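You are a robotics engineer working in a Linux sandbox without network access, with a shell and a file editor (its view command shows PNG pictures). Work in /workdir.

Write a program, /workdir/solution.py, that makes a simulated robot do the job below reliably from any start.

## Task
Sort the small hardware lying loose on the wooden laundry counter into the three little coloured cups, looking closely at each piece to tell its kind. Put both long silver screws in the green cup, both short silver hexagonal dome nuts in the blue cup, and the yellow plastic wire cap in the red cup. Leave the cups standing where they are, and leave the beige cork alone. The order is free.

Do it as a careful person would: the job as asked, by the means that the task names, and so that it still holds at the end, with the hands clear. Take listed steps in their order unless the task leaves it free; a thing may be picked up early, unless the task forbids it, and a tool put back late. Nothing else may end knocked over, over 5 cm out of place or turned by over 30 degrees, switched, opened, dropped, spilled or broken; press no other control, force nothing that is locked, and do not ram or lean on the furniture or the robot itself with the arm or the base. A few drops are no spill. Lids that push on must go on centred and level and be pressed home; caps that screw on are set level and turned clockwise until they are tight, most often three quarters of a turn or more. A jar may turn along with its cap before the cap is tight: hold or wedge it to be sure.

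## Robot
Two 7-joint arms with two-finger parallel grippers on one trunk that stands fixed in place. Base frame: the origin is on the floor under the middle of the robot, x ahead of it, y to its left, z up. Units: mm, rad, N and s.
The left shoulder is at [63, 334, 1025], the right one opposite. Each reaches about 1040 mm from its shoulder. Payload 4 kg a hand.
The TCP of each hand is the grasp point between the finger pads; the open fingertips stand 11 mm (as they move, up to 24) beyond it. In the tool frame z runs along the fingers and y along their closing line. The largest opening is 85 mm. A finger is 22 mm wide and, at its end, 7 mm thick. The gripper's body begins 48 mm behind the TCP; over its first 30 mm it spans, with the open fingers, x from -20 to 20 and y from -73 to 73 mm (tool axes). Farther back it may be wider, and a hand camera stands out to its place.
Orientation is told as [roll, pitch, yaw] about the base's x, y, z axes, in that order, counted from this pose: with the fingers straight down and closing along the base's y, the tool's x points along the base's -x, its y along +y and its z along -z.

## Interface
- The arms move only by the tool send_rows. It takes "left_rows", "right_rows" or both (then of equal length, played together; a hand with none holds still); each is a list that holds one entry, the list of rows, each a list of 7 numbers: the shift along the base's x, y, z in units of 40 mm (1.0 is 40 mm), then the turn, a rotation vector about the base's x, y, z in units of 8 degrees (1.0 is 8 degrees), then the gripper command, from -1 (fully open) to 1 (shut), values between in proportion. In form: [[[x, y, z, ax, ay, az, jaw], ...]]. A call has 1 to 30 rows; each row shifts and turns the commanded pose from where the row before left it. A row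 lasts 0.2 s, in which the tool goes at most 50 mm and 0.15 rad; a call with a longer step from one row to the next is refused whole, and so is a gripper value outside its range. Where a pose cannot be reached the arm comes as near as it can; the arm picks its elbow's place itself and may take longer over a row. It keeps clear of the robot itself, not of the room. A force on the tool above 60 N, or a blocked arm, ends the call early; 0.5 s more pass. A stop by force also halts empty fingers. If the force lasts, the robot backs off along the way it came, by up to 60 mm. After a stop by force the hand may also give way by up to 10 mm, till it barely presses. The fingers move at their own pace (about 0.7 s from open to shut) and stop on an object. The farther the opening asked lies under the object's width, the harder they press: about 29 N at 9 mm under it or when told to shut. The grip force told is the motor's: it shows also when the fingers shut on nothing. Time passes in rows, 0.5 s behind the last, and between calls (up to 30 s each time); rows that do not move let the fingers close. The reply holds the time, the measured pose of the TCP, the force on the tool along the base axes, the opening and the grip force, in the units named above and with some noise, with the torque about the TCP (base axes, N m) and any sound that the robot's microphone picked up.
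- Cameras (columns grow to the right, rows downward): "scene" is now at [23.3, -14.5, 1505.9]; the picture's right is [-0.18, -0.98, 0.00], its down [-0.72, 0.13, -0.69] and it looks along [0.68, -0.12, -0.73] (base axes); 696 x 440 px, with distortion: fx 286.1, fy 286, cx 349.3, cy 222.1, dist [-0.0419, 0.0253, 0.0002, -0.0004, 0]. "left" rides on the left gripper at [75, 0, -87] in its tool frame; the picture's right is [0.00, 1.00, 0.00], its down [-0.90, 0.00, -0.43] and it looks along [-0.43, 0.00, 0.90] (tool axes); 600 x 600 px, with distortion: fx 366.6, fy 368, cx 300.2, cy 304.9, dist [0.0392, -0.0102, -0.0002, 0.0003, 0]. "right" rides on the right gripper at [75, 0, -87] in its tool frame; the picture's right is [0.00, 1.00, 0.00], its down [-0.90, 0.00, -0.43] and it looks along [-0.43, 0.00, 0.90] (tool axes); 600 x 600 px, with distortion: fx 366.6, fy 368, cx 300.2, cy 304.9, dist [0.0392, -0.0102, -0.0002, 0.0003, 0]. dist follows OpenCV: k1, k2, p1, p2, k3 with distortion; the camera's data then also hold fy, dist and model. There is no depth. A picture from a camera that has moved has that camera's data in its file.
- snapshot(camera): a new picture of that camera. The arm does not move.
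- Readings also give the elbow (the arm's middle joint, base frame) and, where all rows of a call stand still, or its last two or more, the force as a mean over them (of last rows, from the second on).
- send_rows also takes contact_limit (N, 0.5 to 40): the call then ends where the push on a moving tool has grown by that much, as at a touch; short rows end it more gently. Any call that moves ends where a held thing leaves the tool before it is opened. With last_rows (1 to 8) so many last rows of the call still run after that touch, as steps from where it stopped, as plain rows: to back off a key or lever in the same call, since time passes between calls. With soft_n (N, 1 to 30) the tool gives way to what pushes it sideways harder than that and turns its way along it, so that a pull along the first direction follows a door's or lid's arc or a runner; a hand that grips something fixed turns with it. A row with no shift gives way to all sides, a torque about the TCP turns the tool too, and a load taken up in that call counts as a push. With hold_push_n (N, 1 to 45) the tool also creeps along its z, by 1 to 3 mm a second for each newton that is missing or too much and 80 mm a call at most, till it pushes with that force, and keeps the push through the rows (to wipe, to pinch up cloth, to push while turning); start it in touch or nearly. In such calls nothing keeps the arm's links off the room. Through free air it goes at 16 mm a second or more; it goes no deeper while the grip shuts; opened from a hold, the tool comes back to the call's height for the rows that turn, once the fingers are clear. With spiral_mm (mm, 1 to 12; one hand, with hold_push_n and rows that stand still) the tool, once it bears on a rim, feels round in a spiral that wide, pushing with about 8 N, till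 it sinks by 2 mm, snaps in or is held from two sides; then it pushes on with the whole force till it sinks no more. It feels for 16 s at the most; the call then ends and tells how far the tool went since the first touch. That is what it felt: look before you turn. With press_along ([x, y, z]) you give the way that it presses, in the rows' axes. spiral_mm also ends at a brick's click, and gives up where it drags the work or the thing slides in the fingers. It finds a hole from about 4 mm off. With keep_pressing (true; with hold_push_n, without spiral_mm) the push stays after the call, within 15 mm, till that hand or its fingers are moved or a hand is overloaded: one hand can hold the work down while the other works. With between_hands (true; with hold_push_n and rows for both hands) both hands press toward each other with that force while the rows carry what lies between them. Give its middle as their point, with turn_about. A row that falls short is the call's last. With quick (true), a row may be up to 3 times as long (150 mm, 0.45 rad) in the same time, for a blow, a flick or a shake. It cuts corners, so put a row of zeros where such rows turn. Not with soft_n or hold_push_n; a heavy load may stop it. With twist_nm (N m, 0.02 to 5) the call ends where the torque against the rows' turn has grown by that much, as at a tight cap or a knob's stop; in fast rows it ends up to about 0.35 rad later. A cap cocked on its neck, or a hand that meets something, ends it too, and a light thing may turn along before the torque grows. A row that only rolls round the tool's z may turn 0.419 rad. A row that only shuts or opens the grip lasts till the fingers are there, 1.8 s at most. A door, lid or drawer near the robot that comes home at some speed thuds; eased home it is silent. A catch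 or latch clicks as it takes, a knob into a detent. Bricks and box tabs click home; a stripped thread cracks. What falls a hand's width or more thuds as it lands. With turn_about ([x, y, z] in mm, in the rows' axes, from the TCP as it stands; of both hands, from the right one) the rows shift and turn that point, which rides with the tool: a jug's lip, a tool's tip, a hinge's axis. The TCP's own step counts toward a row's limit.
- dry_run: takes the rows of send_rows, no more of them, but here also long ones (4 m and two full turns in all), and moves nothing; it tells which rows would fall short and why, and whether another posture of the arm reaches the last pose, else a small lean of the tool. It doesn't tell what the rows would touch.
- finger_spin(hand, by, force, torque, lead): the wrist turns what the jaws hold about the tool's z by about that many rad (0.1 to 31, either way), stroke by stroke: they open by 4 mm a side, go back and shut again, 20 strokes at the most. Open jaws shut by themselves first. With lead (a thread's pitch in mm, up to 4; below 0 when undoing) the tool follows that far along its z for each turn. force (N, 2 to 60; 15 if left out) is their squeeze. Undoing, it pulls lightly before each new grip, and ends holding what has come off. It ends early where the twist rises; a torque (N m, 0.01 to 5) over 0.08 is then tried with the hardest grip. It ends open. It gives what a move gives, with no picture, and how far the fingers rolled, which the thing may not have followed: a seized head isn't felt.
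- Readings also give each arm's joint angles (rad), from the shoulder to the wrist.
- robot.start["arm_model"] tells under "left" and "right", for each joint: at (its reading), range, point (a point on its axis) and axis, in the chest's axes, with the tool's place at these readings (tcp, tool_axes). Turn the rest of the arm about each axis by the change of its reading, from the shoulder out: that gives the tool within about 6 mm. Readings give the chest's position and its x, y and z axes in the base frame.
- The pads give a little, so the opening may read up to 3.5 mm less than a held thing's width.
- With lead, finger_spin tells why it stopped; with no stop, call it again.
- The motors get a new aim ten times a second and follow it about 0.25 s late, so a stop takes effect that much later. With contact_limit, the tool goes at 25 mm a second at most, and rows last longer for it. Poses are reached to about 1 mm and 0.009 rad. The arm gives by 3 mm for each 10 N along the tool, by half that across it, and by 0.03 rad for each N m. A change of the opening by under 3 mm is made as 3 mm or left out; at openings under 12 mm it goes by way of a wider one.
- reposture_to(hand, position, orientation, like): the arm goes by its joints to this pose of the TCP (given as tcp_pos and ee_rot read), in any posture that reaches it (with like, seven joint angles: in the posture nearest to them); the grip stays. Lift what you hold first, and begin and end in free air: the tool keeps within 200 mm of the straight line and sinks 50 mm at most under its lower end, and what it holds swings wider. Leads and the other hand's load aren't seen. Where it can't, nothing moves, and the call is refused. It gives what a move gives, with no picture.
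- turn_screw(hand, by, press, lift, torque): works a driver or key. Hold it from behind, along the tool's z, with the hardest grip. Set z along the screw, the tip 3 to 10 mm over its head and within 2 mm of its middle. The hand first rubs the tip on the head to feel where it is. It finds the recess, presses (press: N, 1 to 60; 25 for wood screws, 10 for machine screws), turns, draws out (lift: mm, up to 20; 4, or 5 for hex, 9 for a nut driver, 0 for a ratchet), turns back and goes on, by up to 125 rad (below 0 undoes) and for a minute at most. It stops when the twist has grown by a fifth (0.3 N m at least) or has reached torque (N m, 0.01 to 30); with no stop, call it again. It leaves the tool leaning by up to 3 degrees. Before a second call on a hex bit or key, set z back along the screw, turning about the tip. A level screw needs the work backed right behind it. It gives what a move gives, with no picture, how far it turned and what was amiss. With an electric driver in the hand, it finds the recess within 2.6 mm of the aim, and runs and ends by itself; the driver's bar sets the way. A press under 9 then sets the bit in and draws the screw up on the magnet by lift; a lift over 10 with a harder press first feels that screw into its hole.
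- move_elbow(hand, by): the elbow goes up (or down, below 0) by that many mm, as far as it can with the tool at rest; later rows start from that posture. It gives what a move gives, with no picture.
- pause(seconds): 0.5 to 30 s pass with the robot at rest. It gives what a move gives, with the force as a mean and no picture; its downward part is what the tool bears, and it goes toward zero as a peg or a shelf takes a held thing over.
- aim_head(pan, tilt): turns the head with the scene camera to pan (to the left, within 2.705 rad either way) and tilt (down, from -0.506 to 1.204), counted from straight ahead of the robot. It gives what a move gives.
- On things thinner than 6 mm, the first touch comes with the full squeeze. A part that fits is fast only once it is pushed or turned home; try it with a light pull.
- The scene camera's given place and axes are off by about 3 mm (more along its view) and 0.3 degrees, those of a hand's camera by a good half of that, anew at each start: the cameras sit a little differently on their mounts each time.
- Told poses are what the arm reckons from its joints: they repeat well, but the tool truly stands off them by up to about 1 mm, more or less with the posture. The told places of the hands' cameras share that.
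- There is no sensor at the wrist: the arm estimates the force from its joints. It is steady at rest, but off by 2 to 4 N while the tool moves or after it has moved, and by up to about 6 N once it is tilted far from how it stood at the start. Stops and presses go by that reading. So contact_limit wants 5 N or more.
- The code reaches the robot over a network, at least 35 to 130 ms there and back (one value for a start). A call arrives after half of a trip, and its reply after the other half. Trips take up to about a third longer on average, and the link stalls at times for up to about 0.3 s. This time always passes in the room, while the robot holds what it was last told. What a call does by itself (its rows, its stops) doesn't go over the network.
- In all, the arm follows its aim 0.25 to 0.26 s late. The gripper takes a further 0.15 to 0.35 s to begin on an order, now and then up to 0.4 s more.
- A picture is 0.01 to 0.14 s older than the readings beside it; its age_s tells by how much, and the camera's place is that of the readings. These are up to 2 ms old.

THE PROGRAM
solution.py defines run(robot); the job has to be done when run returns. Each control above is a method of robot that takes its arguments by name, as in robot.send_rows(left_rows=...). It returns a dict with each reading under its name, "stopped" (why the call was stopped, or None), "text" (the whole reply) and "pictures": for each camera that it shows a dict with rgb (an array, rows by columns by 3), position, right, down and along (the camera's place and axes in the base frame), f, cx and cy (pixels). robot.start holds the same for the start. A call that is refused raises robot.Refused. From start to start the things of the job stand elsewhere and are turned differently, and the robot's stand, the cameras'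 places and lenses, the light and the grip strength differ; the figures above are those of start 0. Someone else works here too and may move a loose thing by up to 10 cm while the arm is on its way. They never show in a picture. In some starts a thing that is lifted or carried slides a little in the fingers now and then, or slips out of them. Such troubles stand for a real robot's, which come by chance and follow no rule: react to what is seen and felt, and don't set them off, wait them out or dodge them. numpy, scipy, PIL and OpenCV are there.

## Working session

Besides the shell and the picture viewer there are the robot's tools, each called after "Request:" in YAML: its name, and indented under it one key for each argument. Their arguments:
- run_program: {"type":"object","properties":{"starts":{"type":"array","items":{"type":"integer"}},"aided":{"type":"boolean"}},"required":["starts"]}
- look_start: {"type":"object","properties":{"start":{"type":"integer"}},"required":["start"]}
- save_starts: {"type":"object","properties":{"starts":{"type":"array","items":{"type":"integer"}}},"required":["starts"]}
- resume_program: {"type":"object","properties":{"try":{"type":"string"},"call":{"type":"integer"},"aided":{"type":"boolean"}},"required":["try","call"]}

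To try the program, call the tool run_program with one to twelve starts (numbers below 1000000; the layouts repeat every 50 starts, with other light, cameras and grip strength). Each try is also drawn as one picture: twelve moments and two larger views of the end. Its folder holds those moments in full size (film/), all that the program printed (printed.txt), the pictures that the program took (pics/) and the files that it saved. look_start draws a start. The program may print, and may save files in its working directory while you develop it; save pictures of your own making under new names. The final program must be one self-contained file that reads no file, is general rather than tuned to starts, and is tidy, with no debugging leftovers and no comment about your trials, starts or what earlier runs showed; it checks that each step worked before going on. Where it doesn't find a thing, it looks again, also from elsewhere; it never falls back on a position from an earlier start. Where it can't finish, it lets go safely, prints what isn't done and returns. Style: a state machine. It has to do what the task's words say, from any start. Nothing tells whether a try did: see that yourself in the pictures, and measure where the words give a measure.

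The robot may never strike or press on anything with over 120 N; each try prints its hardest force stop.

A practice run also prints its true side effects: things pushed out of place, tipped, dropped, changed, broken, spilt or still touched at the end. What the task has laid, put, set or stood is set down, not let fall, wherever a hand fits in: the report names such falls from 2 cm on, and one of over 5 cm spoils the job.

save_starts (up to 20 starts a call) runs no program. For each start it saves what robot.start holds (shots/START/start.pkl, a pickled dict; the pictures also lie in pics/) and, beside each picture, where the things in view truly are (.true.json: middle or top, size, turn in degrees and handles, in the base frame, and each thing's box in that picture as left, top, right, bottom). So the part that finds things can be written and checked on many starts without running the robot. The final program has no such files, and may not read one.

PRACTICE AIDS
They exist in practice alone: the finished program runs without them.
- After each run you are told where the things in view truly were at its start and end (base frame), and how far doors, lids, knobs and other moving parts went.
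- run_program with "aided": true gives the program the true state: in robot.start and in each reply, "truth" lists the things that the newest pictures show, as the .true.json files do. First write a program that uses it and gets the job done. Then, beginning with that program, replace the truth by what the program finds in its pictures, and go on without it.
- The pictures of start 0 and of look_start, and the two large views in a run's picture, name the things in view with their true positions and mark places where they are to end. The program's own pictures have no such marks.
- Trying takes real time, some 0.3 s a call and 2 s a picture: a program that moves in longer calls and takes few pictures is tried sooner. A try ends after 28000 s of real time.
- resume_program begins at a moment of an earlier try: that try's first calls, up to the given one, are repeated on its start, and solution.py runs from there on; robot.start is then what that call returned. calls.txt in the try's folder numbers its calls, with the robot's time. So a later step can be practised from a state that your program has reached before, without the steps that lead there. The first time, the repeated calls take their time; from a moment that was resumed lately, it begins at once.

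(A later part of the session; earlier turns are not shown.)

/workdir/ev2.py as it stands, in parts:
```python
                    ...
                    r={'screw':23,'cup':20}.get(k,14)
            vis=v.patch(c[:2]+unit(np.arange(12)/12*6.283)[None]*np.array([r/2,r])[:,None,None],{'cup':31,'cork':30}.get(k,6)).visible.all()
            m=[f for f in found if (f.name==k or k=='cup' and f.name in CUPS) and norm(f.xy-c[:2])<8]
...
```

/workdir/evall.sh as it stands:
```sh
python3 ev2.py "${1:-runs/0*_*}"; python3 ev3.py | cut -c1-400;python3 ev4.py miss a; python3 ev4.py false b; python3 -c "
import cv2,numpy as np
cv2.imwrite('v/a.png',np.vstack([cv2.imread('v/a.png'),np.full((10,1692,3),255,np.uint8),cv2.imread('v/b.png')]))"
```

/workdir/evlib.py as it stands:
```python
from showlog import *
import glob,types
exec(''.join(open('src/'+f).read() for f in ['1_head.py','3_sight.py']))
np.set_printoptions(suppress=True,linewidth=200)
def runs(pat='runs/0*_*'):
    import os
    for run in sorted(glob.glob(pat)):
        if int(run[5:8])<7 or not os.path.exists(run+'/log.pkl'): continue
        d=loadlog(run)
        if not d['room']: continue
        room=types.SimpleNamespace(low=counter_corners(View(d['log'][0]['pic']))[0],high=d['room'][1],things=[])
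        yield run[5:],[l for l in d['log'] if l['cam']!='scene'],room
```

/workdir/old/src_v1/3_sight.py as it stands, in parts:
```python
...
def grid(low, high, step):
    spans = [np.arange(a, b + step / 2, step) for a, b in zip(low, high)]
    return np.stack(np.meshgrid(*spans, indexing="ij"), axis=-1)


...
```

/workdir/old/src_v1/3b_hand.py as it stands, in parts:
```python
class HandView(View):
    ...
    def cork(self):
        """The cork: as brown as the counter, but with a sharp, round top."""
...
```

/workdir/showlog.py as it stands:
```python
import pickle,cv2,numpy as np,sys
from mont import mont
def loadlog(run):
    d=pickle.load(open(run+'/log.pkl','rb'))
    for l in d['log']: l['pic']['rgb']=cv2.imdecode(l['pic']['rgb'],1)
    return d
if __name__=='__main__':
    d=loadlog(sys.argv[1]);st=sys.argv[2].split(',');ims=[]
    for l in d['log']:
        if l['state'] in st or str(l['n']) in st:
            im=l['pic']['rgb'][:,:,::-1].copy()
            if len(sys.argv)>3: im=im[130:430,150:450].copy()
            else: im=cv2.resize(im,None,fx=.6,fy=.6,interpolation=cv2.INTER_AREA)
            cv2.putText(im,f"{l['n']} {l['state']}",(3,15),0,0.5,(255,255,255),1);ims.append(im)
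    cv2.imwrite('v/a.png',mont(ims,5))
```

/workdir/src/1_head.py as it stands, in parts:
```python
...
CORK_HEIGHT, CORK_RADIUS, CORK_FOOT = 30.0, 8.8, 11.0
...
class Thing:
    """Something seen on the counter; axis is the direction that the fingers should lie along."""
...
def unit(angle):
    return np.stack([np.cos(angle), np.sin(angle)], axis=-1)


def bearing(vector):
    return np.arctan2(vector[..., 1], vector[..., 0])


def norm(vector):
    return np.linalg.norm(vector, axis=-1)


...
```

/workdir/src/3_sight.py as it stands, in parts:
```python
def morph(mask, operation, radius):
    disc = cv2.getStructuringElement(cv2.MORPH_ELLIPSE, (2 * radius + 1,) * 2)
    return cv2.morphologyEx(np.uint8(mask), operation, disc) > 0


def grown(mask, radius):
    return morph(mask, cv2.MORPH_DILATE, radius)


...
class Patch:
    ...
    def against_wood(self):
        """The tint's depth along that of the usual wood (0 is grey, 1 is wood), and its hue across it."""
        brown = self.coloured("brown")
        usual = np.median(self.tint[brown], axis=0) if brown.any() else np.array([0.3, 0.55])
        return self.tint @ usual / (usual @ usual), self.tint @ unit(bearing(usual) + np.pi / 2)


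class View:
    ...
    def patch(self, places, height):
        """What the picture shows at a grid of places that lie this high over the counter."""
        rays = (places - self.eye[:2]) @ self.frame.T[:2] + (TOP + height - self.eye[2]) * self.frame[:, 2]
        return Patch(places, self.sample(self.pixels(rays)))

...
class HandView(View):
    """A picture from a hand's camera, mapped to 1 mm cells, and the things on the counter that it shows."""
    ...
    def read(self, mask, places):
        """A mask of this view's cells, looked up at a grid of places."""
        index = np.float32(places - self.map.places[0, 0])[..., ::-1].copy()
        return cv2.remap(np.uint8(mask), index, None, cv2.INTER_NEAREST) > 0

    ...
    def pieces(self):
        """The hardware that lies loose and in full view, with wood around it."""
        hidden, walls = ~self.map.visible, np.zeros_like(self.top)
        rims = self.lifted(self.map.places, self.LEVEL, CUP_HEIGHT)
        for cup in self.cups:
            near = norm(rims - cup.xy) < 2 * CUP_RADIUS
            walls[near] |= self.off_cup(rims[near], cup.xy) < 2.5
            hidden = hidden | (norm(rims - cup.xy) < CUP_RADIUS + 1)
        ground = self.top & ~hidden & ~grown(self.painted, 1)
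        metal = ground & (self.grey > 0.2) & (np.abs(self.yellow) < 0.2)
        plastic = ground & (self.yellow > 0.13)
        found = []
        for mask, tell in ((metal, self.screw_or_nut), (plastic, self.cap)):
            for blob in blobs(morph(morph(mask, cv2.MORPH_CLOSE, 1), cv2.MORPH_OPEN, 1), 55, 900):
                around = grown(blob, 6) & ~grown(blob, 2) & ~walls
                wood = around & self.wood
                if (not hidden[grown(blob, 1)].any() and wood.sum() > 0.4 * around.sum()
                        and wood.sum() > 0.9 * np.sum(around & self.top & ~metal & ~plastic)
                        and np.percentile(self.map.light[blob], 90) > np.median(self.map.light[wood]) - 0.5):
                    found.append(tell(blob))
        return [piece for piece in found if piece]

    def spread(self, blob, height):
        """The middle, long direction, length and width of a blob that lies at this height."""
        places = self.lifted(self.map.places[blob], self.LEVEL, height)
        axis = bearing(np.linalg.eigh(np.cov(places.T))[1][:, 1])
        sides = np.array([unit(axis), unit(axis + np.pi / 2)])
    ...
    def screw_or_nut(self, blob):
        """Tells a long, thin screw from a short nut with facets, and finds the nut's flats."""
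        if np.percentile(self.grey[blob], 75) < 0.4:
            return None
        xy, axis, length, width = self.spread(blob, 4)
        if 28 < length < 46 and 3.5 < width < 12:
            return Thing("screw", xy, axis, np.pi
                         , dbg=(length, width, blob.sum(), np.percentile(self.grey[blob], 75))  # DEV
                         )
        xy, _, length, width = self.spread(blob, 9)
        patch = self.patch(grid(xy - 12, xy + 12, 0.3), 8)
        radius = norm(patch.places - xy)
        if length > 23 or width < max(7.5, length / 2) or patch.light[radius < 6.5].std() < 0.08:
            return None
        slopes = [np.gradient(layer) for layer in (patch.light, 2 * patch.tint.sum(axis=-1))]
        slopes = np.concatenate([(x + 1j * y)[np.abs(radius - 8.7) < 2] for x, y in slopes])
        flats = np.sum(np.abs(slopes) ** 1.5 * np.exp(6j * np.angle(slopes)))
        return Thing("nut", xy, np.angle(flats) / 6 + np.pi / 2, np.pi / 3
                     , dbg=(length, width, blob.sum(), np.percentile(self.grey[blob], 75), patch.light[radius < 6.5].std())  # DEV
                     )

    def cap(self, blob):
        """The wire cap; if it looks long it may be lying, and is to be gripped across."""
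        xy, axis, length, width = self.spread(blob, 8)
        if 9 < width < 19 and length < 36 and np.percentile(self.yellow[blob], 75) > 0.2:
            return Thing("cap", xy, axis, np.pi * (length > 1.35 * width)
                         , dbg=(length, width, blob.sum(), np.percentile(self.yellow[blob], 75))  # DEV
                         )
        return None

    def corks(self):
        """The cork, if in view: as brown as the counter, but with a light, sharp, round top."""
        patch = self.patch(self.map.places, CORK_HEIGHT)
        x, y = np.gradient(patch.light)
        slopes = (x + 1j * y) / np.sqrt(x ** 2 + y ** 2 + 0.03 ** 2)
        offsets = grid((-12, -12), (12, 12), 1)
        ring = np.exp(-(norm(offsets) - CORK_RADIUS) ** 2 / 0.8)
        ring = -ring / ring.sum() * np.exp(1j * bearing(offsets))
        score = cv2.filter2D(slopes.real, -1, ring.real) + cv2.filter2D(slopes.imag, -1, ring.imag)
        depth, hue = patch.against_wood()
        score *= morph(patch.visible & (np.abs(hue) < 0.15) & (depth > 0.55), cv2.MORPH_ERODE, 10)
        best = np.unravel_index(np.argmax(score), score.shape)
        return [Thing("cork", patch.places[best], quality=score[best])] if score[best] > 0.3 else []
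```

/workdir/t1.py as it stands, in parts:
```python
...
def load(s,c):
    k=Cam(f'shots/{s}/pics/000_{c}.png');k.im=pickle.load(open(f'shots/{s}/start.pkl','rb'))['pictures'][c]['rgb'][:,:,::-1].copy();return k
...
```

```bash
cd /workdir; sed -i "s/^ *r={'screw':23/            r={'screw':23/" ev2.py; time bash evall.sh; python3 - <<'E'
import pickle,numpy as np
rec=pickle.load(open('/workdir/v/rec.pkl','rb'))
q=np.array([r['q'] for r in rec if r['kind']=='cork' and r['got']]);print(len(q),np.percentile(q,[0,5,10,25,50,100]))
print(sorted([(round(r['q'],2),r['run'],r['n'],r['c'].round().tolist()) for r in rec if r['kind']=='false cork'])[-25:])
E
```

```text
screw SURVEY got 0/0 all 43/133 err [-0.41  0.13] [1.51 0.68] [3.42 1.67] yaw 0.5 1.6 4 dbg [34.34 39.38] [5.13 8.63] [145. 273.] [0.41 0.97]
screw INSPECT got 0/0 all 29/29 err [-0.36  0.08] [0.6  0.54] [1.59 1.46] yaw 0.3 0.7 2 dbg [35.33 37.47] [5.11 8.  ] [156. 256.] [0.54 0.93]
screw APPROACH got 0/0 all 23/28 err [0.13 0.68] [0.62 0.6 ] [1.46 2.13] yaw 0.3 0.6 1 dbg [34.06 39.53] [4.28 7.1 ] [127. 220.] [0.49 0.89]
screw CARRY got 0/0 all 1/1 err [-1.1   1.77] [0. 0.] [1.1  1.77] yaw -0.7 0.0 1 dbg [38.69 38.69] [5.54 5.54] [151. 151.] [0.62 0.62]
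nut SURVEY got 0/0 all 38/156 err [0.01 0.23] [1.1  1.37] [2.93 3.14] yaw -0.2 2.4 9 dbg [15.42 17.8 ] [12.36 17.02] [170. 253.] [0.55 0.95] [0.16 0.54]
nut INSPECT got 0/0 all 38/38 err [0.38 0.12] [1.16 0.46] [2.01 1.22] yaw 0.8 4.7 29 dbg [13.78 17.64] [10.36 16.45] [127. 243.] [0.55 0.69] [0.15 0.25]
nut APPROACH got 0/0 all 28/29 err [-0.37 -0.72] [0.94 0.88] [3.56 1.97] yaw 0.2 2.7 14 dbg [12.22 16.68] [10.18 16.16] [102. 238.] [0.58 0.77] [0.31 0.49]
nut CARRY got 0/0 all 1/2 err [-1.56 -0.54] [0. 0.] [1.56 0.54] yaw 1.1 0.0 1 dbg [16.41 16.41] [12.57 12.57] [159. 159.] [0.81 0.81] [0.56 0.56]
cap SURVEY got 0/0 all 17/78 err [0.07 0.02] [1.1  0.48] [2.73 0.88] yaw 0.0 0.0 0 dbg [13.41 25.06] [11.42 14.76] [128. 265.] [0.33 0.48]
cap INSPECT got 0/0 all 17/17 err [-0.15  0.24] [0.53 0.61] [1.   1.54] yaw 0.0 0.0 0 dbg [12.43 23.86] [11.9  14.35] [125. 295.] [0.34 0.44]
cap APPROACH got 0/0 all 13/13 err [-0.09  0.08] [0.4  0.44] [0.75 0.78] yaw 0.0 0.0 0 dbg [17.47 23.9 ] [12.17 13.53] [190. 283.] [0.32 0.5 ]
cup SURVEY got 0/0 all 66/234 err [ 0.35 -0.43] [1.95 1.26] [4.79 4.33] yaw 0.0 0.0 0 dbg [0.28 0.36 0.72]
cup INSPECT got 0/0 all 3/3 err [-0.83 -0.56] [0.78 0.56] [1.89 1.  ] yaw 0.0 0.0 0 dbg [1. 1. 1.]
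cup APPROACH got 0/0 all 15/22 err [-0.35 -0.58] [0.88 0.51] [2.14 1.3 ] yaw 0.0 0.0 0 dbg [0.31 0.42 0.53]
cup CARRY got 0/0 all 62/69 err [ 0.31 -0.46] [0.84 0.5 ] [2.09 1.73] yaw 0.0 0.0 0 dbg [0.33 0.44 0.61]
cup RELEASE got 0/0 all 25/26 err [ 0.52 -0.59] [0.6  0.48] [1.63 1.29] yaw 0.0 0.0 0 dbg [0.36 0.44 0.61]
cork SURVEY got 0/0 all 16/78 err [-0.01 -0.35] [1.16 0.85] [2.83 1.92] yaw 0.0 0.0 0 dbg [0.61 0.62 0.83]
cork INSPECT got 0/0 all 2/2 err [-1.   -0.55] [0.4  0.56] [1.4  1.11] yaw 0.0 0.0 0 dbg [0.91 0.91 0.92]
cork APPROACH got 0/0 all 5/9 err [-0.35 -0.14] [0.81 0.19] [1.9  0.39] yaw 0.0 0.0 0 dbg [0.76 0.78 0.82]
cork CARRY got 0/0 all 1/1 err [ 2.24 -0.57] [0. 0.] [2.24 0.57] yaw 0.0 0.0 0 dbg [0.69 0.69 0.69]
missed []
007_start19 8 SURVEY false screw [ 557. -497.] 1.0 [ 32.     8.1  174.     0.57]
007_start19 93 INSPECT false screw [ 818. -219.] 1.0 [ 29.38   8.42 112.     0.48]
008_start10 8 SURVEY false screw [ 506. -498.] 1.0 [ 36.63   8.61 196.     0.62]
008_start11 8 SURVEY false screw [ 506. -502.] 1.0 [ 34.05   8.66 196.     0.56]
008_start11 10 SURVEY false screw [827.  -8.] 1.0 [ 35.37  11.2  218.     1.19]
008_start12 6 SURVEY false screw [ 486. -591.] 1.0 [ 40.26   8.23 230.     0.48]
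008_start12 8 SURVEY false screw [ 515. -590.] 1.0 [ 38.1   11.76 279.     0.5 ]
008_start12 94 INSPECT false screw [ 439. -557.] 1.0 [ 33.01   6.94 164.     0.45]
008_start12 94 INSPECT false nut [ 509. -548.] 1.0 [15.56  7.91 70.    0.48  0.45]
008_start2 8 SURVEY false screw [ 505. -500.] 1.0 [ 34.11   8.15 188.     0.54]
008_start2 94 INSPECT false screw [ 566. -538.] 1.0 [ 28.29   7.77 147.     0.59]
008_start27 8 SURVEY false screw [ 371. -549.] 1.0 [ 29.03  10.31 195.     0.53]
009_start1 48 CARRY false screw [ 644. -135.] 1.0 [ 31.78  11.14 203.     1.11]
009_start1 108 CARRY false screw [ 645. -135.] 1.0 [ 30.86  10.31 196.     1.13]
009_start10 8 SURVEY false screw [ 527. -499.] 1.0 [ 34.88  10.73 208.     0.58]
009_start10 8 SURVEY false screw [ 506. -497.] 1.0 [ 36.83   9.2  197.     0.61]
009_start12 8 SURVEY false screw [ 516. -590.] 1.0 [ 39.39  11.98 291.     0.5 ]
009_start12 8 SURVEY false screw [ 475. -545.] 1.0 [ 29.32   9.5  184.     0.57]
009_start12 76 CONFIRM false screw [ 713. -150.] 1.0 [ 28.57   9.09 168.     1.03]
009_start12 98 INSPECT false screw [ 489. -563.] 1.0 [ 37.93   8.89 221.     0.68]
009_start12 98 INSPECT false screw [ 441. -555.] 1.0 [ 36.5    6.64 169.     0.43]
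009_start12 98 INSPECT false screw [ 534. -627.] 1.0 [ 30.93   7.45 123.     0.43]
009_start2 8 SURVEY false screw [ 505. -500.] 1.0 [ 34.11   8.15 188.     0.54]
009_start2 98 INSPECT false nut [ 568. -523.] 1.0 [15.31  8.71 89.    0.65  0.51]
009_start25 8 SURVEY false screw [ 611. -334.] 1.0 [ 32.26  10.13 129.     0.5 ]
009_start25 98 INSPECT false screw [ 534. -629.] 1.0 [ 34.22   9.93 186.     0.49]
009_start3 8 SURVEY false screw [ 564. -544.] 1.0 [ 40.12  10.45 250.     0.44]
009_start3 8 SURVEY false screw [ 523. -502.] 1.0 [ 28.19   9.93 198.     0.52]
009_start3 8 SURVEY false screw [ 502. -502.] 1.0 [ 32.17   8.54 189.     0.55]
false cork 312 [0.56 0.66 0.81 0.83]
48 [0.50350523 0.6030703  0.62613804 0.80167444 0.87929887 0.97603047]
[(np.float32(0.68), '007_start19', 109, [917.0, -438.0]), (np.float32(0.68), '007_start19', 128, [786.0, -449.0]), (np.float32(0.68), '008_start12', 20, [553.0, -158.0]), (np.float32(0.68), '009_start3', 34, [966.0, -103.0]), (np.float32(0.69), '008_start10', 77, [734.0, -244.0]), (np.float32(0.69), '009_start3', 22, [965.0, -103.0]), (np.float32(0.69), '009_start3', 28, [966.0, -103.0]), (np.float32(0.69), '009_start3', 30, [966.0, -103.0]), (np.float32(0.7), '008_start12', 58, [679.0, -448.0]), (np.float32(0.7), '009_start12', 60, [679.0, -450.0]), (np.float32(0.7), '009_start3', 32, [965.0, -103.0]), (np.float32(0.7), '009_start3', 40, [966.0, -103.0]), (np.float32(0.71), '009_start3', 20, [965.0, -103.0]), (np.float32(0.72), '008_start11', 106, [906.0, -21.0]), (np.float32(0.72), '009_start3', 38, [964.0, -103.0]), (np.float32(0.74), '008_start11', 87, [963.0, -121.0]), (np.float32(0.74), '009_start3', 36, [965.0, -103.0]), (np.float32(0.75), '008_start11', 35, [961.0, -130.0]), (np.float32(0.76), '008_start11', 113, [967.0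, -128.0]), (np.float32(0.77), '007_start19', 37, [1013.0, -129.0]), (np.float32(0.8), '008_start11', 94, [964.0, -119.0]), (np.float32(0.81), '007_start19', 124, [1012.0, -125.0]), (np.float32(0.82), '007_start19', 91, [1017.0, -125.0]), (np.float32(0.82), '007_start19', 117, [1014.0, -125.0]), (np.float32(0.83), '007_start19', 84, [1015.0, -126.0])]
real	1m50.688s
user	1m42.910s
sys	0m6.725s
```

View /workdir/v/a.png

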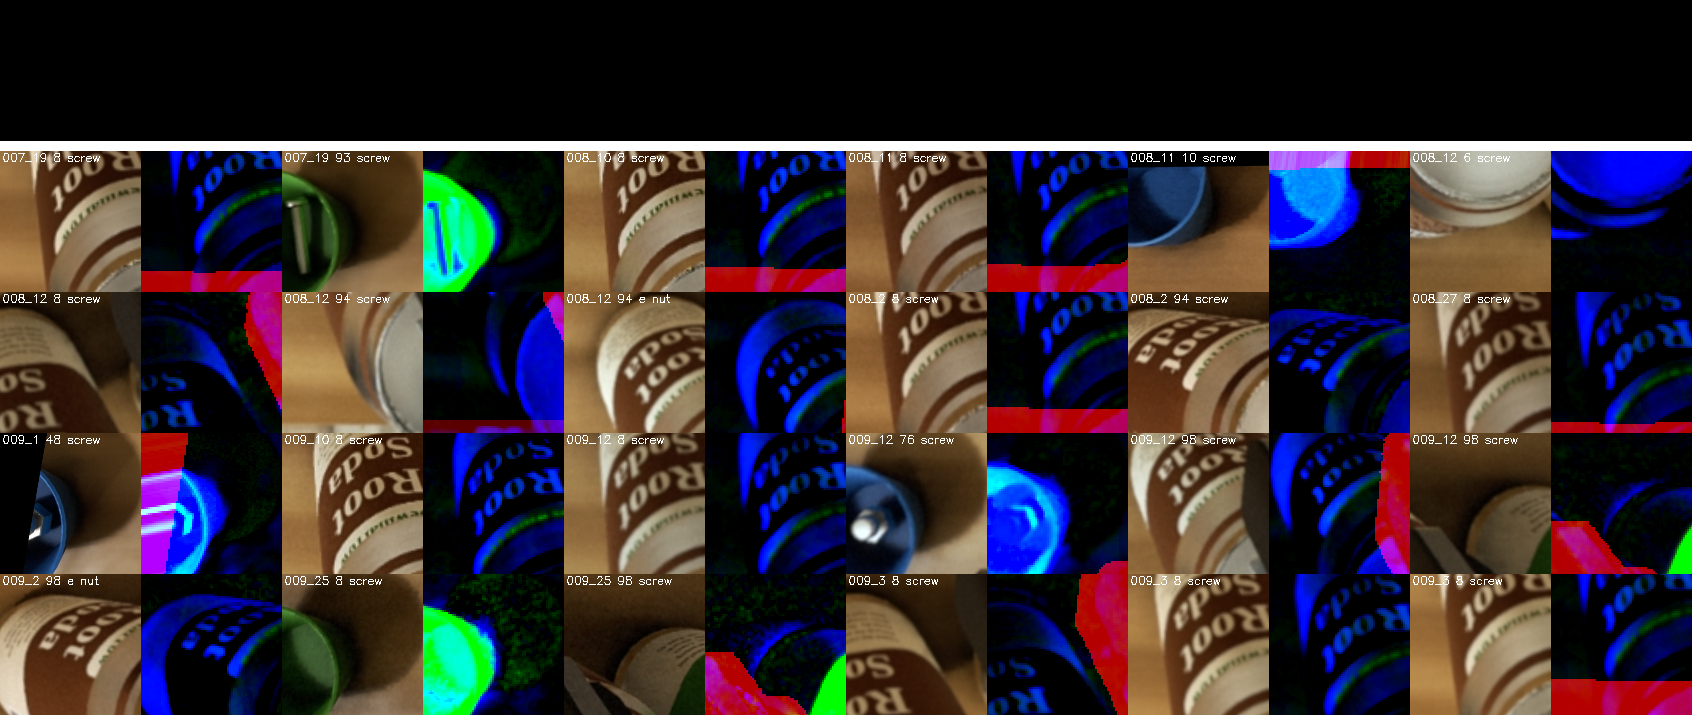

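```bash
cd /workdir; python3 - <<'E'
import re
s=open('src/3_sight.py').read()
s=s.replace("""                    found.append(tell(blob))
""","""                    found.append(tell(blob))
                    if found[-1]:  # DEV
                        p = self.map.places[blob] - self.map.places[blob].mean(axis=0); a = found[-1].axis  # DEV
                        u, w = p @ unit(a), p @ unit(a + np.pi / 2)  # DEV
                        ring = grown(blob, 3) & ~blob; wide = grown(blob, 12) & ~grown(blob, 3) & ~walls & self.top  # DEV
                        found[-1].dbg += (abs(np.polyfit(u / 18, w, 2)[0]), self.painted[ring].mean(), wood.sum() / around.sum(), (wide & self.wood).sum() / wide.sum(), (wide & self.bare).sum() / wide.sum())  # DEV
""")
open('src/3_sight.py','w').write(s)
s=open('ev2.py').read()
s=s.replace("vis=v.patch(c[:2]+unit(np.arange(12)/12*6.283)[None]*np.array([r/2,r])[:,None,None],{'cup':31,'cork':30}.get(k,6)).visible.all()","vis=v.patch(c[:2]+unit(np.arange(14)/12*6.283)[None]*np.array([r/2,r/2,r,r])[:,None,None],{'cup':31,'cork':30}.get(k,6)).visible[1:-1,1:-1].all()")
open('ev2.py','w').write(s)
E
bash evall.sh | grep -v '^cup\|^cork'; python3 - <<'E'
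import pickle,numpy as np
np.set_printoptions(suppress=True,linewidth=200,precision=2)
rec=pickle.load(open('/workdir/v/rec.pkl','rb'))
for k in ('screw','nut','cap'):
    D=np.array([r['dbg'] for r in rec if r['kind']==k and r['got']]);print(k,len(D));print(np.percentile(D,[0,1,5,50,95,99,100],axis=0))
E
```

```text
screw SURVEY got 42/42 all 43/133 err [-0.41  0.13] [1.51 0.68] [3.42 1.67] yaw 0.5 1.6 4 dbg [34.34 39.38] [5.13 8.63] [145. 273.] [0.41 0.97] [0.   0.68] [0. 0.] [0.87 1.  ] [1. 1.] [0.68 1.  ]
screw INSPECT got 29/29 all 29/29 err [-0.36  0.08] [0.6  0.54] [1.59 1.46] yaw 0.3 0.7 2 dbg [35.33 37.47] [5.11 8.  ] [156. 256.] [0.54 0.93] [0.   0.47] [0. 0.] [0.87 1.  ] [1. 1.] [1. 1.]
screw APPROACH got 1/1 all 23/28 err [0.13 0.68] [0.62 0.6 ] [1.46 2.13] yaw 0.3 0.6 1 dbg [34.06 39.53] [4.28 7.1 ] [127. 220.] [0.49 0.89] [0.05 0.7 ] [0. 0.] [0.59 1.  ] [1. 1.] [0.56 1.  ]
screw CARRY got 0/0 all 1/1 err [-1.1   1.77] [0. 0.] [1.1  1.77] yaw -0.7 0.0 1 dbg [38.69 38.69] [5.54 5.54] [151. 151.] [0.62 0.62] [0.07 0.07] [0. 0.] [0.73 0.73] [1. 1.] [0.93 0.93]
nut SURVEY got 37/37 all 38/156 err [0.01 0.23] [1.1  1.37] [2.93 3.14] yaw -0.2 2.4 9 dbg [15.42 17.8 ] [12.36 17.02] [170. 253.] [0.55 0.95] [0.16 0.54] [ 0.11 11.23] [0. 0.] [0.94 1.  ] [1. 1.] [0.34 1.  ]
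nut INSPECT got 38/38 all 38/38 err [0.38 0.12] [1.16 0.46] [2.01 1.22] yaw 0.8 4.7 29 dbg [13.78 17.64] [10.36 16.45] [127. 243.] [0.55 0.69] [0.15 0.25] [ 0.05 17.37] [0. 0.] [1. 1.] [1. 1.] [1. 1.]
nut APPROACH got 28/28 all 28/29 err [-0.37 -0.72] [0.94 0.88] [3.56 1.97] yaw 0.2 2.7 14 dbg [12.22 16.68] [10.18 16.16] [102. 238.] [0.58 0.77] [0.31 0.49] [0.06 9.41] [0. 0.] [0.97 1.  ] [0.99 1.  ] [0.89 1.  ]
nut CARRY got 1/1 all 1/2 err [-1.56 -0.54] [0. 0.] [1.56 0.54] yaw 1.1 0.0 1 dbg [16.41 16.41] [12.57 12.57] [159. 159.] [0.81 0.81] [0.56 0.56] [21.19 21.19] [0. 0.] [0.99 0.99] [1. 1.] [0.36 0.36]
cap SURVEY got 17/18 all 17/78 err [0.07 0.02] [1.1  0.48] [2.73 0.88] yaw 0.0 0.0 0 dbg [13.41 25.06] [11.42 14.76] [128. 265.] [0.33 0.48] [ 0.15 12.41] [0. 0.] [1. 1.] [1. 1.] [1. 1.]
cap INSPECT got 17/17 all 17/17 err [-0.15  0.24] [0.53 0.61] [1.   1.54] yaw 0.0 0.0 0 dbg [12.43 23.86] [11.9  14.35] [125. 295.] [0.34 0.44] [0.14 7.52] [0. 0.] [1. 1.] [1. 1.] [1. 1.]
cap APPROACH got 13/13 all 13/13 err [-0.09  0.08] [0.4  0.44] [0.75 0.78] yaw 0.0 0.0 0 dbg [17.47 23.9 ] [12.17 13.53] [190. 283.] [0.32 0.5 ] [0.05 3.95] [0. 0.] [0.95 1.  ] [1. 1.] [0.97 1.  ]
missed [('008_start12', 35, 'cup', 4), ('008_start12', 54, 'cup', 19), ('008_start12', 73, 'cup', 36), ('008_start12', 92, 'cup', 36), ('008_start2', 47, 'cap', 39), ('008_start27', 10, 'cap', 39), ('009_start1', 40, 'cap', 49)]
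007_start19 8 SURVEY false screw [ 557. -497.] 1.0 [ 32.     8.1  174.     0.57   3.73   0.     0.95   0.77   0.16]
007_start19 93 INSPECT false screw [ 818. -219.] 1.0 [ 29.38   8.42 112.     0.48   7.99   0.26   1.     1.     0.65]
008_start10 8 SURVEY false screw [ 506. -498.] 1.0 [ 36.63   8.61 196.     0.62   3.67   0.     0.93   0.74   0.13]
008_start11 8 SURVEY false screw [ 506. -502.] 1.0 [ 34.05   8.66 196.     0.56   3.69   0.     0.96   0.76   0.12]
008_start11 10 SURVEY false screw [827.  -8.] 1.0 [ 35.37  11.2  218.     1.19   6.14   0.27   0.94   0.96   0.94]
008_start12 6 SURVEY false screw [ 486. -591.] 1.0 [ 40.26   8.23 230.     0.48   2.5    0.     0.81   0.68   0.45]
008_start12 8 SURVEY false screw [ 515. -590.] 1.0 [ 38.1   11.76 279.     0.5    1.41   0.     0.89   0.85   0.59]
008_start12 94 INSPECT false screw [ 439. -557.] 1.0 [ 33.01   6.94 164.     0.45   2.1    0.     0.95   0.83   0.54]
008_start12 94 INSPECT false nut [ 509. -548.] 1.0 [15.56  7.91 70.    0.48  0.45 37.49  0.    0.77  0.54  0.02]
008_start2 8 SURVEY false screw [ 505. -500.] 1.0 [ 34.11   8.15 188.     0.54   3.79   0.     0.95   0.78   0.14]
008_start2 94 INSPECT false screw [ 566. -538.] 1.0 [ 28.29   7.77 147.     0.59   3.16   0.     0.97   0.86   0.  ]
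008_start27 8 SURVEY false screw [ 371. -549.] 1.0 [ 29.03  10.31 195.     0.53   5.13   0.     0.87   0.67   0.09]
009_start1 48 CARRY false screw [ 644. -135.] 1.0 [ 31.78  11.14 203.     1.11   6.99   0.28   1.     0.97   0.8 ]
009_start1 108 CARRY false screw [ 645. -135.] 1.0 [ 30.86  10.31 196.     1.13   7.33   0.28   1.     0.98   0.83]
009_start10 8 SURVEY false screw [ 527. -499.] 1.0 [ 34.88  10.73 208.     0.58   3.94   0.     0.84   0.67   0.08]
009_start10 8 SURVEY false screw [ 506. -497.] 1.0 [ 36.83   9.2  197.     0.61   4.1    0.     0.95   0.79   0.15]
009_start12 8 SURVEY false screw [ 516. -590.] 1.0 [ 39.39  11.98 291.     0.5    0.9    0.     0.91   0.89   0.55]
009_start12 8 SURVEY false screw [ 475. -545.] 1.0 [ 29.32   9.5  184.     0.57   4.42   0.     0.82   0.61   0.11]
009_start12 76 CONFIRM false screw [ 713. -150.] 1.0 [ 28.57   9.09 168.     1.03   6.42   0.25   1.     0.97   0.91]
009_start12 98 INSPECT false screw [ 489. -563.] 1.0 [ 37.93   8.89 221.     0.68   3.35   0.     0.95   0.89   0.11]
009_start12 98 INSPECT false screw [ 441. -555.] 1.0 [ 36.5    6.64 169.     0.43   2.     0.     0.97   0.85   0.52]
009_start12 98 INSPECT false screw [ 534. -627.] 1.0 [ 30.93   7.45 123.     0.43   5.45   0.     0.89   1.     0.85]
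009_start2 8 SURVEY false screw [ 505. -500.] 1.0 [ 34.11   8.15 188.     0.54   3.79   0.     0.95   0.78   0.14]
009_start2 98 INSPECT false nut [ 568. -523.] 1.0 [15.31  8.71 89.    0.65  0.51  7.05  0.    0.89  0.7   0.  ]
009_start25 8 SURVEY false screw [ 611. -334.] 1.0 [ 32.26  10.13 129.     0.5    7.72   0.26   0.98   0.96   0.52]
009_start25 98 INSPECT false screw [ 534. -629.] 1.0 [ 34.22   9.93 186.     0.49   5.7    0.     0.97   0.98   0.48]
009_start3 8 SURVEY false screw [ 564. -544.] 1.0 [ 40.12  10.45 250.     0.44   1.14   0.     0.95   0.91   0.59]
009_start3 8 SURVEY false screw [ 523. -502.] 1.0 [ 28.19   9.93 198.     0.52   5.52   0.     0.9    0.7    0.07]
009_start3 8 SURVEY false screw [ 502. -502.] 1.0 [ 32.17   8.54 189.     0.55   4.17   0.     0.9    0.8    0.14]
false cork 312 [0.56 0.66 0.81 0.83]
screw 140
[[ 31.35   4.28 127.     0.41   0.     0.     0.59   0.98   0.18]
 [ 32.61   5.12 143.78   0.44   0.     0.     0.75   1.     0.37]
 [ 34.04   5.38 150.95   0.46   0.03   0.     0.87   1.     0.93]
 [ 36.74   6.34 183.     0.67   0.22   0.     1.     1.     1.  ]
 [ 39.35   7.63 241.05   0.87   0.7    0.     1.     1.     1.  ]
 [ 39.72   8.32 263.32   0.95   1.47   0.     1.     1.     1.  ]
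 [ 40.34   8.63 273.     0.97   1.89   0.     1.     1.     1.  ]]
nut 129
[[ 12.22  10.18 102.     0.54   0.15   0.05   0.     0.94   0.99   0.34]
 [ 14.01  10.4  126.28   0.55   0.16   0.06   0.     0.95   1.     0.36]
 [ 15.69  13.79 183.4    0.56   0.17   0.13   0.     0.99   1.     0.96]
 [ 16.76  15.62 228.     0.63   0.29   1.44   0.     1.     1.     1.  ]
 [ 17.72  16.32 243.     0.74   0.44   8.54   0.     1.     1.     1.  ]
 [ 18.41  16.64 250.16   0.9    0.52  18.69   0.     1.     1.     1.  ]
 [ 18.53  17.02 253.     0.95   0.56  21.19   0.     1.     1.     1.  ]]
cap 69
[[ 12.43  11.41 125.     0.32   0.05   0.     0.72   0.98   0.73]
 [ 12.77  11.42 127.04   0.32   0.06   0.     0.72   0.99   0.88]
 [ 13.57  11.65 135.6    0.34   0.14   0.     0.97   1.     0.98]
 [ 19.43  13.03 219.     0.43   1.86   0.     1.     1.     1.  ]
 [ 25.99  14.49 312.8    0.49   6.74   0.     1.     1.     1.  ]
 [ 27.34  14.78 321.52   0.5   11.05   0.     1.     1.     1.  ]
 [ 28.24  14.82 329.     0.5   12.41   0.     1.     1.     1.  ]]
```

```bash
cd /workdir; python3 - <<'E'
s=open('src/3_sight.py').read()
a=s.index("                around = grown(blob, 6)")
b=s.index("        return [piece for piece in found if piece]")
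s=s[:a]+"""                around = grown(blob, 12) & ~grown(blob, 2) & ground & ~walls
                wood = around & self.wood
                if (wood.sum() > max(0.8 * around.sum(), 250) and not hidden[grown(blob, 1)].any()
                        and self.painted[grown(blob, 3) & ~blob].mean() < 0.18
                        and np.percentile(self.map.light[blob], 90) > np.median(self.map.light[wood]) - 0.5):
                    found.append(tell(blob))
"""+s[b:]
s=s.replace("""        if 28 < length < 46 and 3.5 < width < 12:
            return Thing("screw", xy, axis, np.pi
                         , dbg=(length, width, blob.sum(), np.percentile(self.grey[blob], 75))  # DEV
                         )
""","""        if 29 < length < 46 and 3.5 < width < 10:
            along, across = ((self.map.places[blob] - xy) @ unit(axis + np.array([0, np.pi / 2])).T).T
            bend = np.polyfit(along / 18, across, 2)[0]
            return Thing("screw", xy, axis, np.pi) if abs(bend) < 1.8 else None
""")
s=s.replace("""        return Thing("nut", xy, np.angle(flats) / 6 + np.pi / 2, np.pi / 3
                     , dbg=(length, width, blob.sum(), np.percentile(self.grey[blob], 75), patch.light[radius < 6.5].std())  # DEV
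                     )
""","""        return Thing("nut", xy, np.angle(flats) / 6 + np.pi / 2, np.pi / 3)
""")
s=s.replace("""            return Thing("cap", xy, axis, np.pi * (length > 1.35 * width)
                         , dbg=(length, width, blob.sum(), np.percentile(self.yellow[blob], 75))  # DEV
                         )
""","""            return Thing("cap", xy, axis, np.pi * (length > 1.35 * width))
""")
s=s.replace("""        return [Thing("cork", patch.places[best], quality=score[best])] if score[best] > 0.3 else []""",
"""        r = norm(patch.places - patch.places[best]); inner, outer = r < 6.5, (r > 11) & (r < 14)  # DEV
        dbg = (patch.light[inner].std(), patch.light[inner].mean() - np.median(patch.light[(r < 60) & patch.visible]), depth[inner].mean(), hue[inner].mean(), patch.light[inner].mean() - patch.light[outer].max()) if score[best] > 0.3 else ()  # DEV
        return [Thing("cork", patch.places[best], quality=score[best], dbg=dbg)] if score[best] > 0.3 else []
""")
open('src/3_sight.py','w').write(s)
E
bash evall.sh | grep -v '^cup\|^cork'; python3 - <<'E'
import pickle,numpy as np
np.set_printoptions(suppress=True,linewidth=200,precision=2)
rec=pickle.load(open('/workdir/v/rec.pkl','rb'))
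for sel in (lambda r:r['kind']=='cork' and r['got'], lambda r:r['kind']=='false cork' and r['q']>0.55):
    D=np.array([(r['q'],)+r['dbg'] for r in rec if sel(r)]);print(len(D));print(np.percentile(D,[0,1,5,25,50,75,95,99,100],axis=0))
E
python3 ev4.py "r['kind']=='false cork' and r['q']>0.6" c
```

```text
screw SURVEY got 42/42 all 43/133 err [-0.41  0.13] [1.51 0.68] [3.42 1.67] yaw 0.5 1.6 4 dbg [1. 1. 1.]
screw INSPECT got 29/29 all 29/29 err [-0.36  0.08] [0.6  0.54] [1.59 1.46] yaw 0.3 0.7 2 dbg [1. 1. 1.]
screw APPROACH got 1/1 all 23/28 err [0.13 0.68] [0.62 0.6 ] [1.46 2.13] yaw 0.3 0.6 1 dbg [1. 1. 1.]
screw CARRY got 0/0 all 1/1 err [-1.1   1.77] [0. 0.] [1.1  1.77] yaw -0.7 0.0 1 dbg [1. 1. 1.]
nut SURVEY got 37/37 all 38/156 err [0.01 0.23] [1.1  1.37] [2.93 3.14] yaw -0.2 2.4 9 dbg [1. 1. 1.]
nut INSPECT got 38/38 all 38/38 err [0.38 0.12] [1.16 0.46] [2.01 1.22] yaw 0.8 4.7 29 dbg [1. 1. 1.]
nut APPROACH got 28/28 all 28/29 err [-0.37 -0.72] [0.94 0.88] [3.56 1.97] yaw 0.2 2.7 14 dbg [1. 1. 1.]
nut CARRY got 1/1 all 1/2 err [-1.56 -0.54] [0. 0.] [1.56 0.54] yaw 1.1 0.0 1 dbg [1. 1. 1.]
cap SURVEY got 17/18 all 17/78 err [0.07 0.02] [1.1  0.48] [2.73 0.88] yaw 0.0 0.0 0 dbg [1. 1. 1.]
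cap INSPECT got 17/17 all 17/17 err [-0.15  0.24] [0.53 0.61] [1.   1.54] yaw 0.0 0.0 0 dbg [1. 1. 1.]
cap APPROACH got 13/13 all 13/13 err [-0.09  0.08] [0.4  0.44] [0.75 0.78] yaw 0.0 0.0 0 dbg [1. 1. 1.]
missed [('008_start12', 35, 'cup', 4), ('008_start12', 54, 'cup', 19), ('008_start12', 73, 'cup', 36), ('008_start12', 92, 'cup', 36), ('008_start2', 47, 'cap', 39), ('008_start27', 10, 'cap', 39), ('009_start1', 40, 'cap', 49)]
007_start19 8 SURVEY false nut [ 753. -473.] 1.0 []
007_start19 8 SURVEY false nut [ 752. -545.] 1.0 []
007_start19 8 SURVEY false nut [ 752. -509.] 1.0 []
007_start19 8 SURVEY false nut [ 752. -583.] 1.0 []
007_start19 93 INSPECT false nut [ 751. -584.] 1.0 []
007_start19 93 INSPECT false nut [ 750. -470.] 1.0 []
007_start19 95 APPROACH false nut [ 750. -469.] 1.0 []
007_start19 105 RECOVER false nut [ 750. -470.] 1.0 []
007_start19 105 RECOVER false nut [ 751. -583.] 1.0 []
007_start19 107 INSPECT false nut [ 751. -583.] 1.0 []
007_start19 126 INSPECT false nut [ 752. -509.] 1.0 []
007_start19 126 INSPECT false nut [ 752. -583.] 1.0 []
007_start19 126 INSPECT false nut [ 752. -472.] 1.0 []
007_start19 126 INSPECT false nut [ 751. -545.] 1.0 []
007_start19 128 APPROACH false nut [ 751. -506.] 1.0 []
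007_start19 128 APPROACH false nut [ 751. -470.] 1.0 []
008_start10 8 SURVEY false nut [ 702. -547.] 1.0 []
008_start10 8 SURVEY false nut [ 703. -585.] 1.0 []
008_start10 8 SURVEY false nut [ 702. -510.] 1.0 []
008_start10 8 SURVEY false nut [ 701. -473.] 1.0 []
008_start11 8 SURVEY false nut [ 702. -472.] 1.0 []
008_start11 8 SURVEY false nut [ 703. -583.] 1.0 []
008_start11 8 SURVEY false nut [ 702. -545.] 1.0 []
008_start11 8 SURVEY false nut [ 702. -508.] 1.0 []
008_start12 8 SURVEY false nut [ 653. -633.] 1.0 []
008_start12 8 SURVEY false nut [ 652. -596.] 1.0 []
008_start12 8 SURVEY false nut [ 651. -559.] 1.0 []
008_start12 8 SURVEY false nut [ 652. -522.] 1.0 []
008_start12 56 INSPECT false nut [ 651. -558.] 1.0 []
008_start12 56 INSPECT false nut [ 651. -520.] 1.0 []
008_start12 75 INSPECT false nut [ 651. -558.] 1.0 []
008_start12 75 INSPECT false nut [ 651. -596.] 1.0 []
008_start12 75 INSPECT false nut [ 652. -633.] 1.0 []
008_start12 75 INSPECT false nut [ 651. -521.] 1.0 []
008_start12 94 INSPECT false nut [ 653. -633.] 1.0 []
008_start12 94 INSPECT false nut [ 652. -595.] 1.0 []
008_start12 94 INSPECT false nut [ 651. -558.] 1.0 []
008_start12 94 INSPECT false nut [ 652. -521.] 1.0 []
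008_start12 96 APPROACH false nut [ 651. -558.] 1.0 []
008_start12 96 APPROACH false nut [ 651. -521.] 1.0 []
false cork 312 [0.56 0.66 0.81 0.83]
48
[[ 0.5   0.01 -0.09  0.64 -0.01 -0.21]
 [ 0.55  0.01 -0.07  0.65 -0.01 -0.18]
 [ 0.6   0.01 -0.02  0.66 -0.   -0.13]
 [ 0.8   0.02  0.12  0.75  0.   -0.04]
 [ 0.88  0.02  0.15  0.9   0.01  0.09]
 [ 0.92  0.03  0.17  0.96  0.05  0.14]
 [ 0.96  0.04  0.28  1.02  0.07  0.22]
 [ 0.97  0.07  0.38  1.03  0.08  0.34]
 [ 0.98  0.07  0.38  1.03  0.08  0.34]]
183
[[ 0.55  0.02 -0.51  0.73 -0.03 -0.85]
 [ 0.55  0.02 -0.42  0.74 -0.01 -0.78]
 [ 0.55  0.02 -0.03  0.89 -0.01 -0.44]
 [ 0.57  0.04  0.11  0.94  0.01 -0.1 ]
 [ 0.59  0.06  0.17  0.96  0.01 -0.06]
 [ 0.64  0.07  0.24  1.01  0.02 -0.02]
 [ 0.73  0.13  0.43  1.08  0.03  0.06]
 [ 0.82  0.3   0.49  1.16  0.06  0.13]
 [ 0.83  0.45  0.84  1.25  0.08  0.16]]
```

View /workdir/v/c.png

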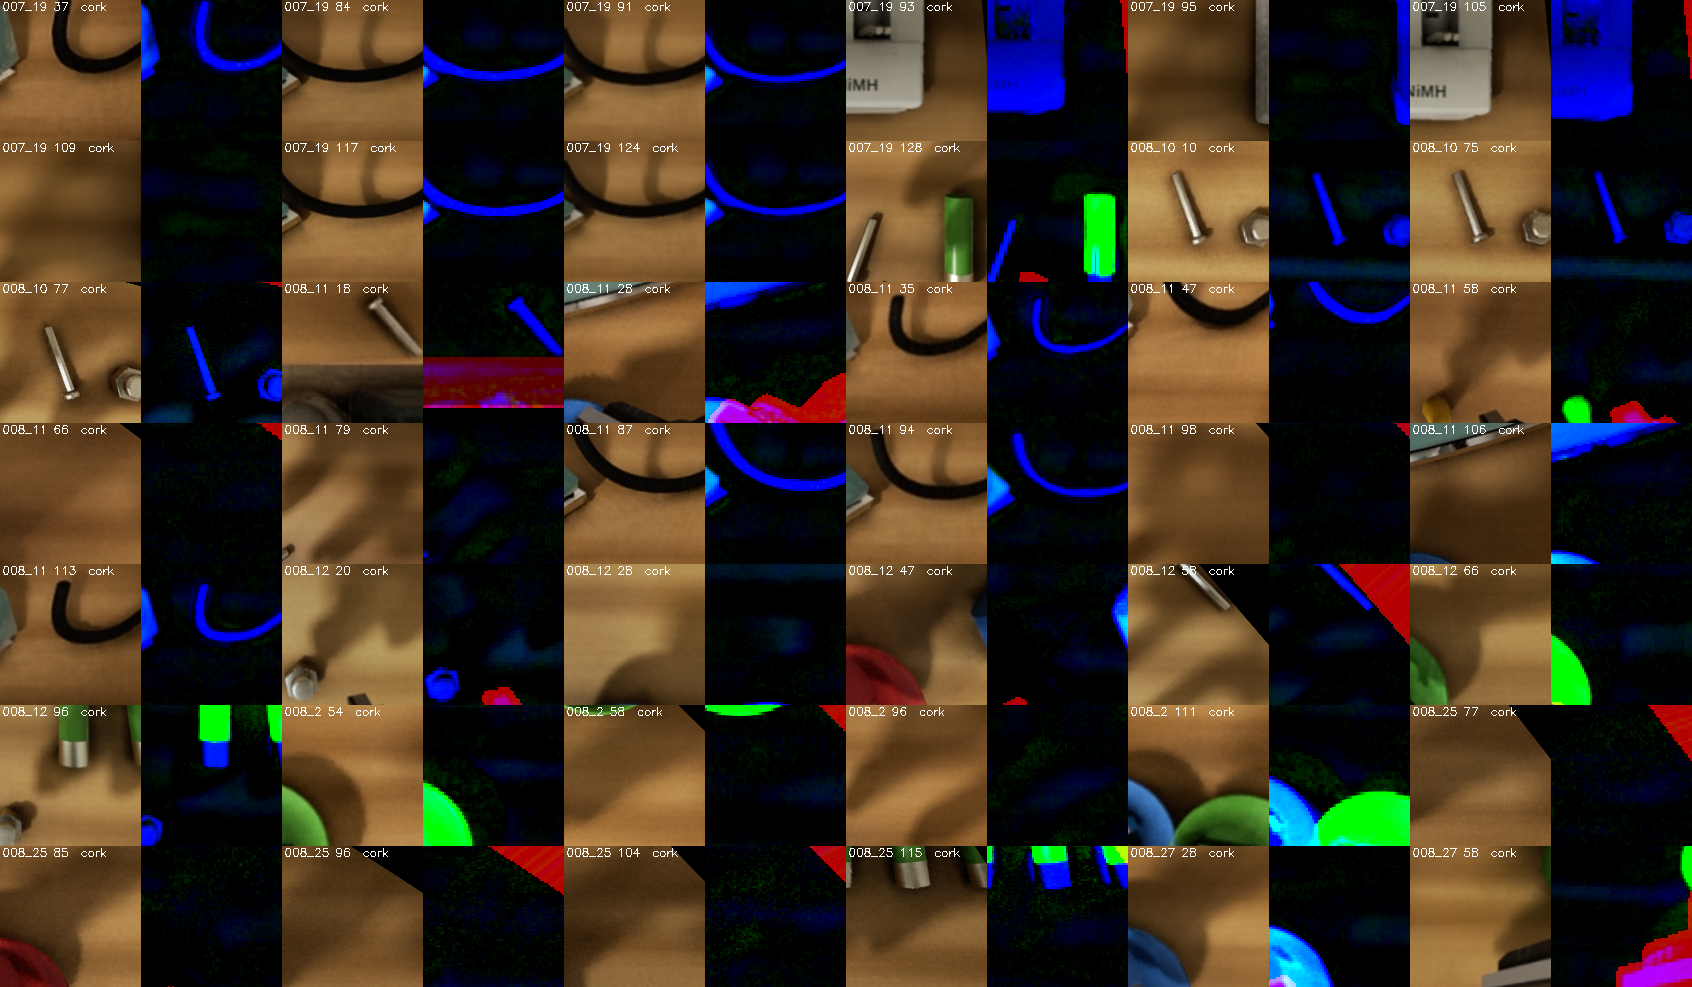

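```bash
cd /workdir; python3 - <<'E'
s=open('src/3_sight.py').read()
s=s.replace("and self.painted[grown(blob, 3) & ~blob].mean() < 0.18","and np.sum(grown(blob, 6) & self.painted & ~walls) < 8")
open('src/3_sight.py','w').write(s)
E
cat > ev9.py <<'E'
from evlib import *
HandView.pieces=lambda s:[];HandView.cup=lambda s,c:None
HandView.corks=lambda s:[]
D=[]
for name,log,room in runs():
    corks=[t for l in log for t in l['truth'] or [] if t['name']=='cork'][:1]
    if not corks: continue
    c=np.array(corks[0]['centre'][:2])
    for l in log:
        v=HandView(l['pic'],l['opening'],np.zeros(2),room)
        patch=v.patch(v.map.places,CORK_HEIGHT);depth,hue=patch.against_wood()
        ok=morph(patch.visible & (np.abs(hue) < 0.15) & (depth > 0.55), cv2.MORPH_ERODE, 10)
        D.append((name,l['n'],l['state'],c,patch.places[0,0],patch.light.astype(np.float16),ok,v.eye))
pickle.dump(D,open('/tmp/cork.pkl','wb'))
E
python3 ev9.py; cat > ev10.py <<'E'
from evlib import *
D=pickle.load(open('/tmp/cork.pkl','rb'))
def score(light,eps,hp,mode):
    if hp: light=light-cv2.GaussianBlur(light,(0,0),hp)
    x,y=np.gradient(light)
    slopes=(x+1j*y)/np.sqrt(x**2+y**2+eps**2)
    offsets=grid((-12,-12),(12,12),1)
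    ring=np.exp(-(norm(offsets)-CORK_RADIUS)**2/0.8)
    ring=-ring/ring.sum()*np.exp(1j*bearing(offsets))
    return cv2.filter2D(slopes.real,-1,ring.real)+cv2.filter2D(slopes.imag,-1,ring.imag)
for eps,hp in ((0.03,0),(0.06,0),(0.03,2),(0.015,2),(0.03,1.2),(0.01,1.2),(0.03,3)):
    T=[];F=[]
    for name,n,st,c,o,light,ok,eye in D:
        s=score(light.astype(np.float32),eps,hp,0)*ok
        r=norm(np.stack(np.indices(s.shape),-1)+o-c)
        if (ok&(r<1.5)).any(): T.append(s[r<5].max())
        F.append(s[r>35].max())
    print(eps,hp,len(T),np.percentile(T,[0,5,10,25,50]).round(2),np.percentile(F,[50,90,95,99,100]).round(2))
E
python3 ev10.py
```

```text
0.03 0 53 [0.05 0.37 0.57 0.71 0.87] [0.56 0.66 0.69 0.81 0.83]
0.06 0 53 [0.03 0.37 0.52 0.64 0.78] [0.42 0.53 0.55 0.68 0.7 ]
0.03 2 53 [0.19 0.37 0.43 0.57 0.63] [0.3  0.37 0.39 0.44 0.48]
0.015 2 53 [0.24 0.39 0.46 0.6  0.7 ] [0.38 0.45 0.47 0.5  0.55]
0.03 1.2 53 [0.15 0.3  0.35 0.46 0.52] [0.21 0.26 0.28 0.32 0.41]
0.01 1.2 53 [0.22 0.33 0.39 0.52 0.6 ] [0.3  0.37 0.39 0.43 0.5 ]
0.03 3 53 [0.22 0.41 0.49 0.64 0.7 ] [0.37 0.46 0.49 0.54 0.55]
```

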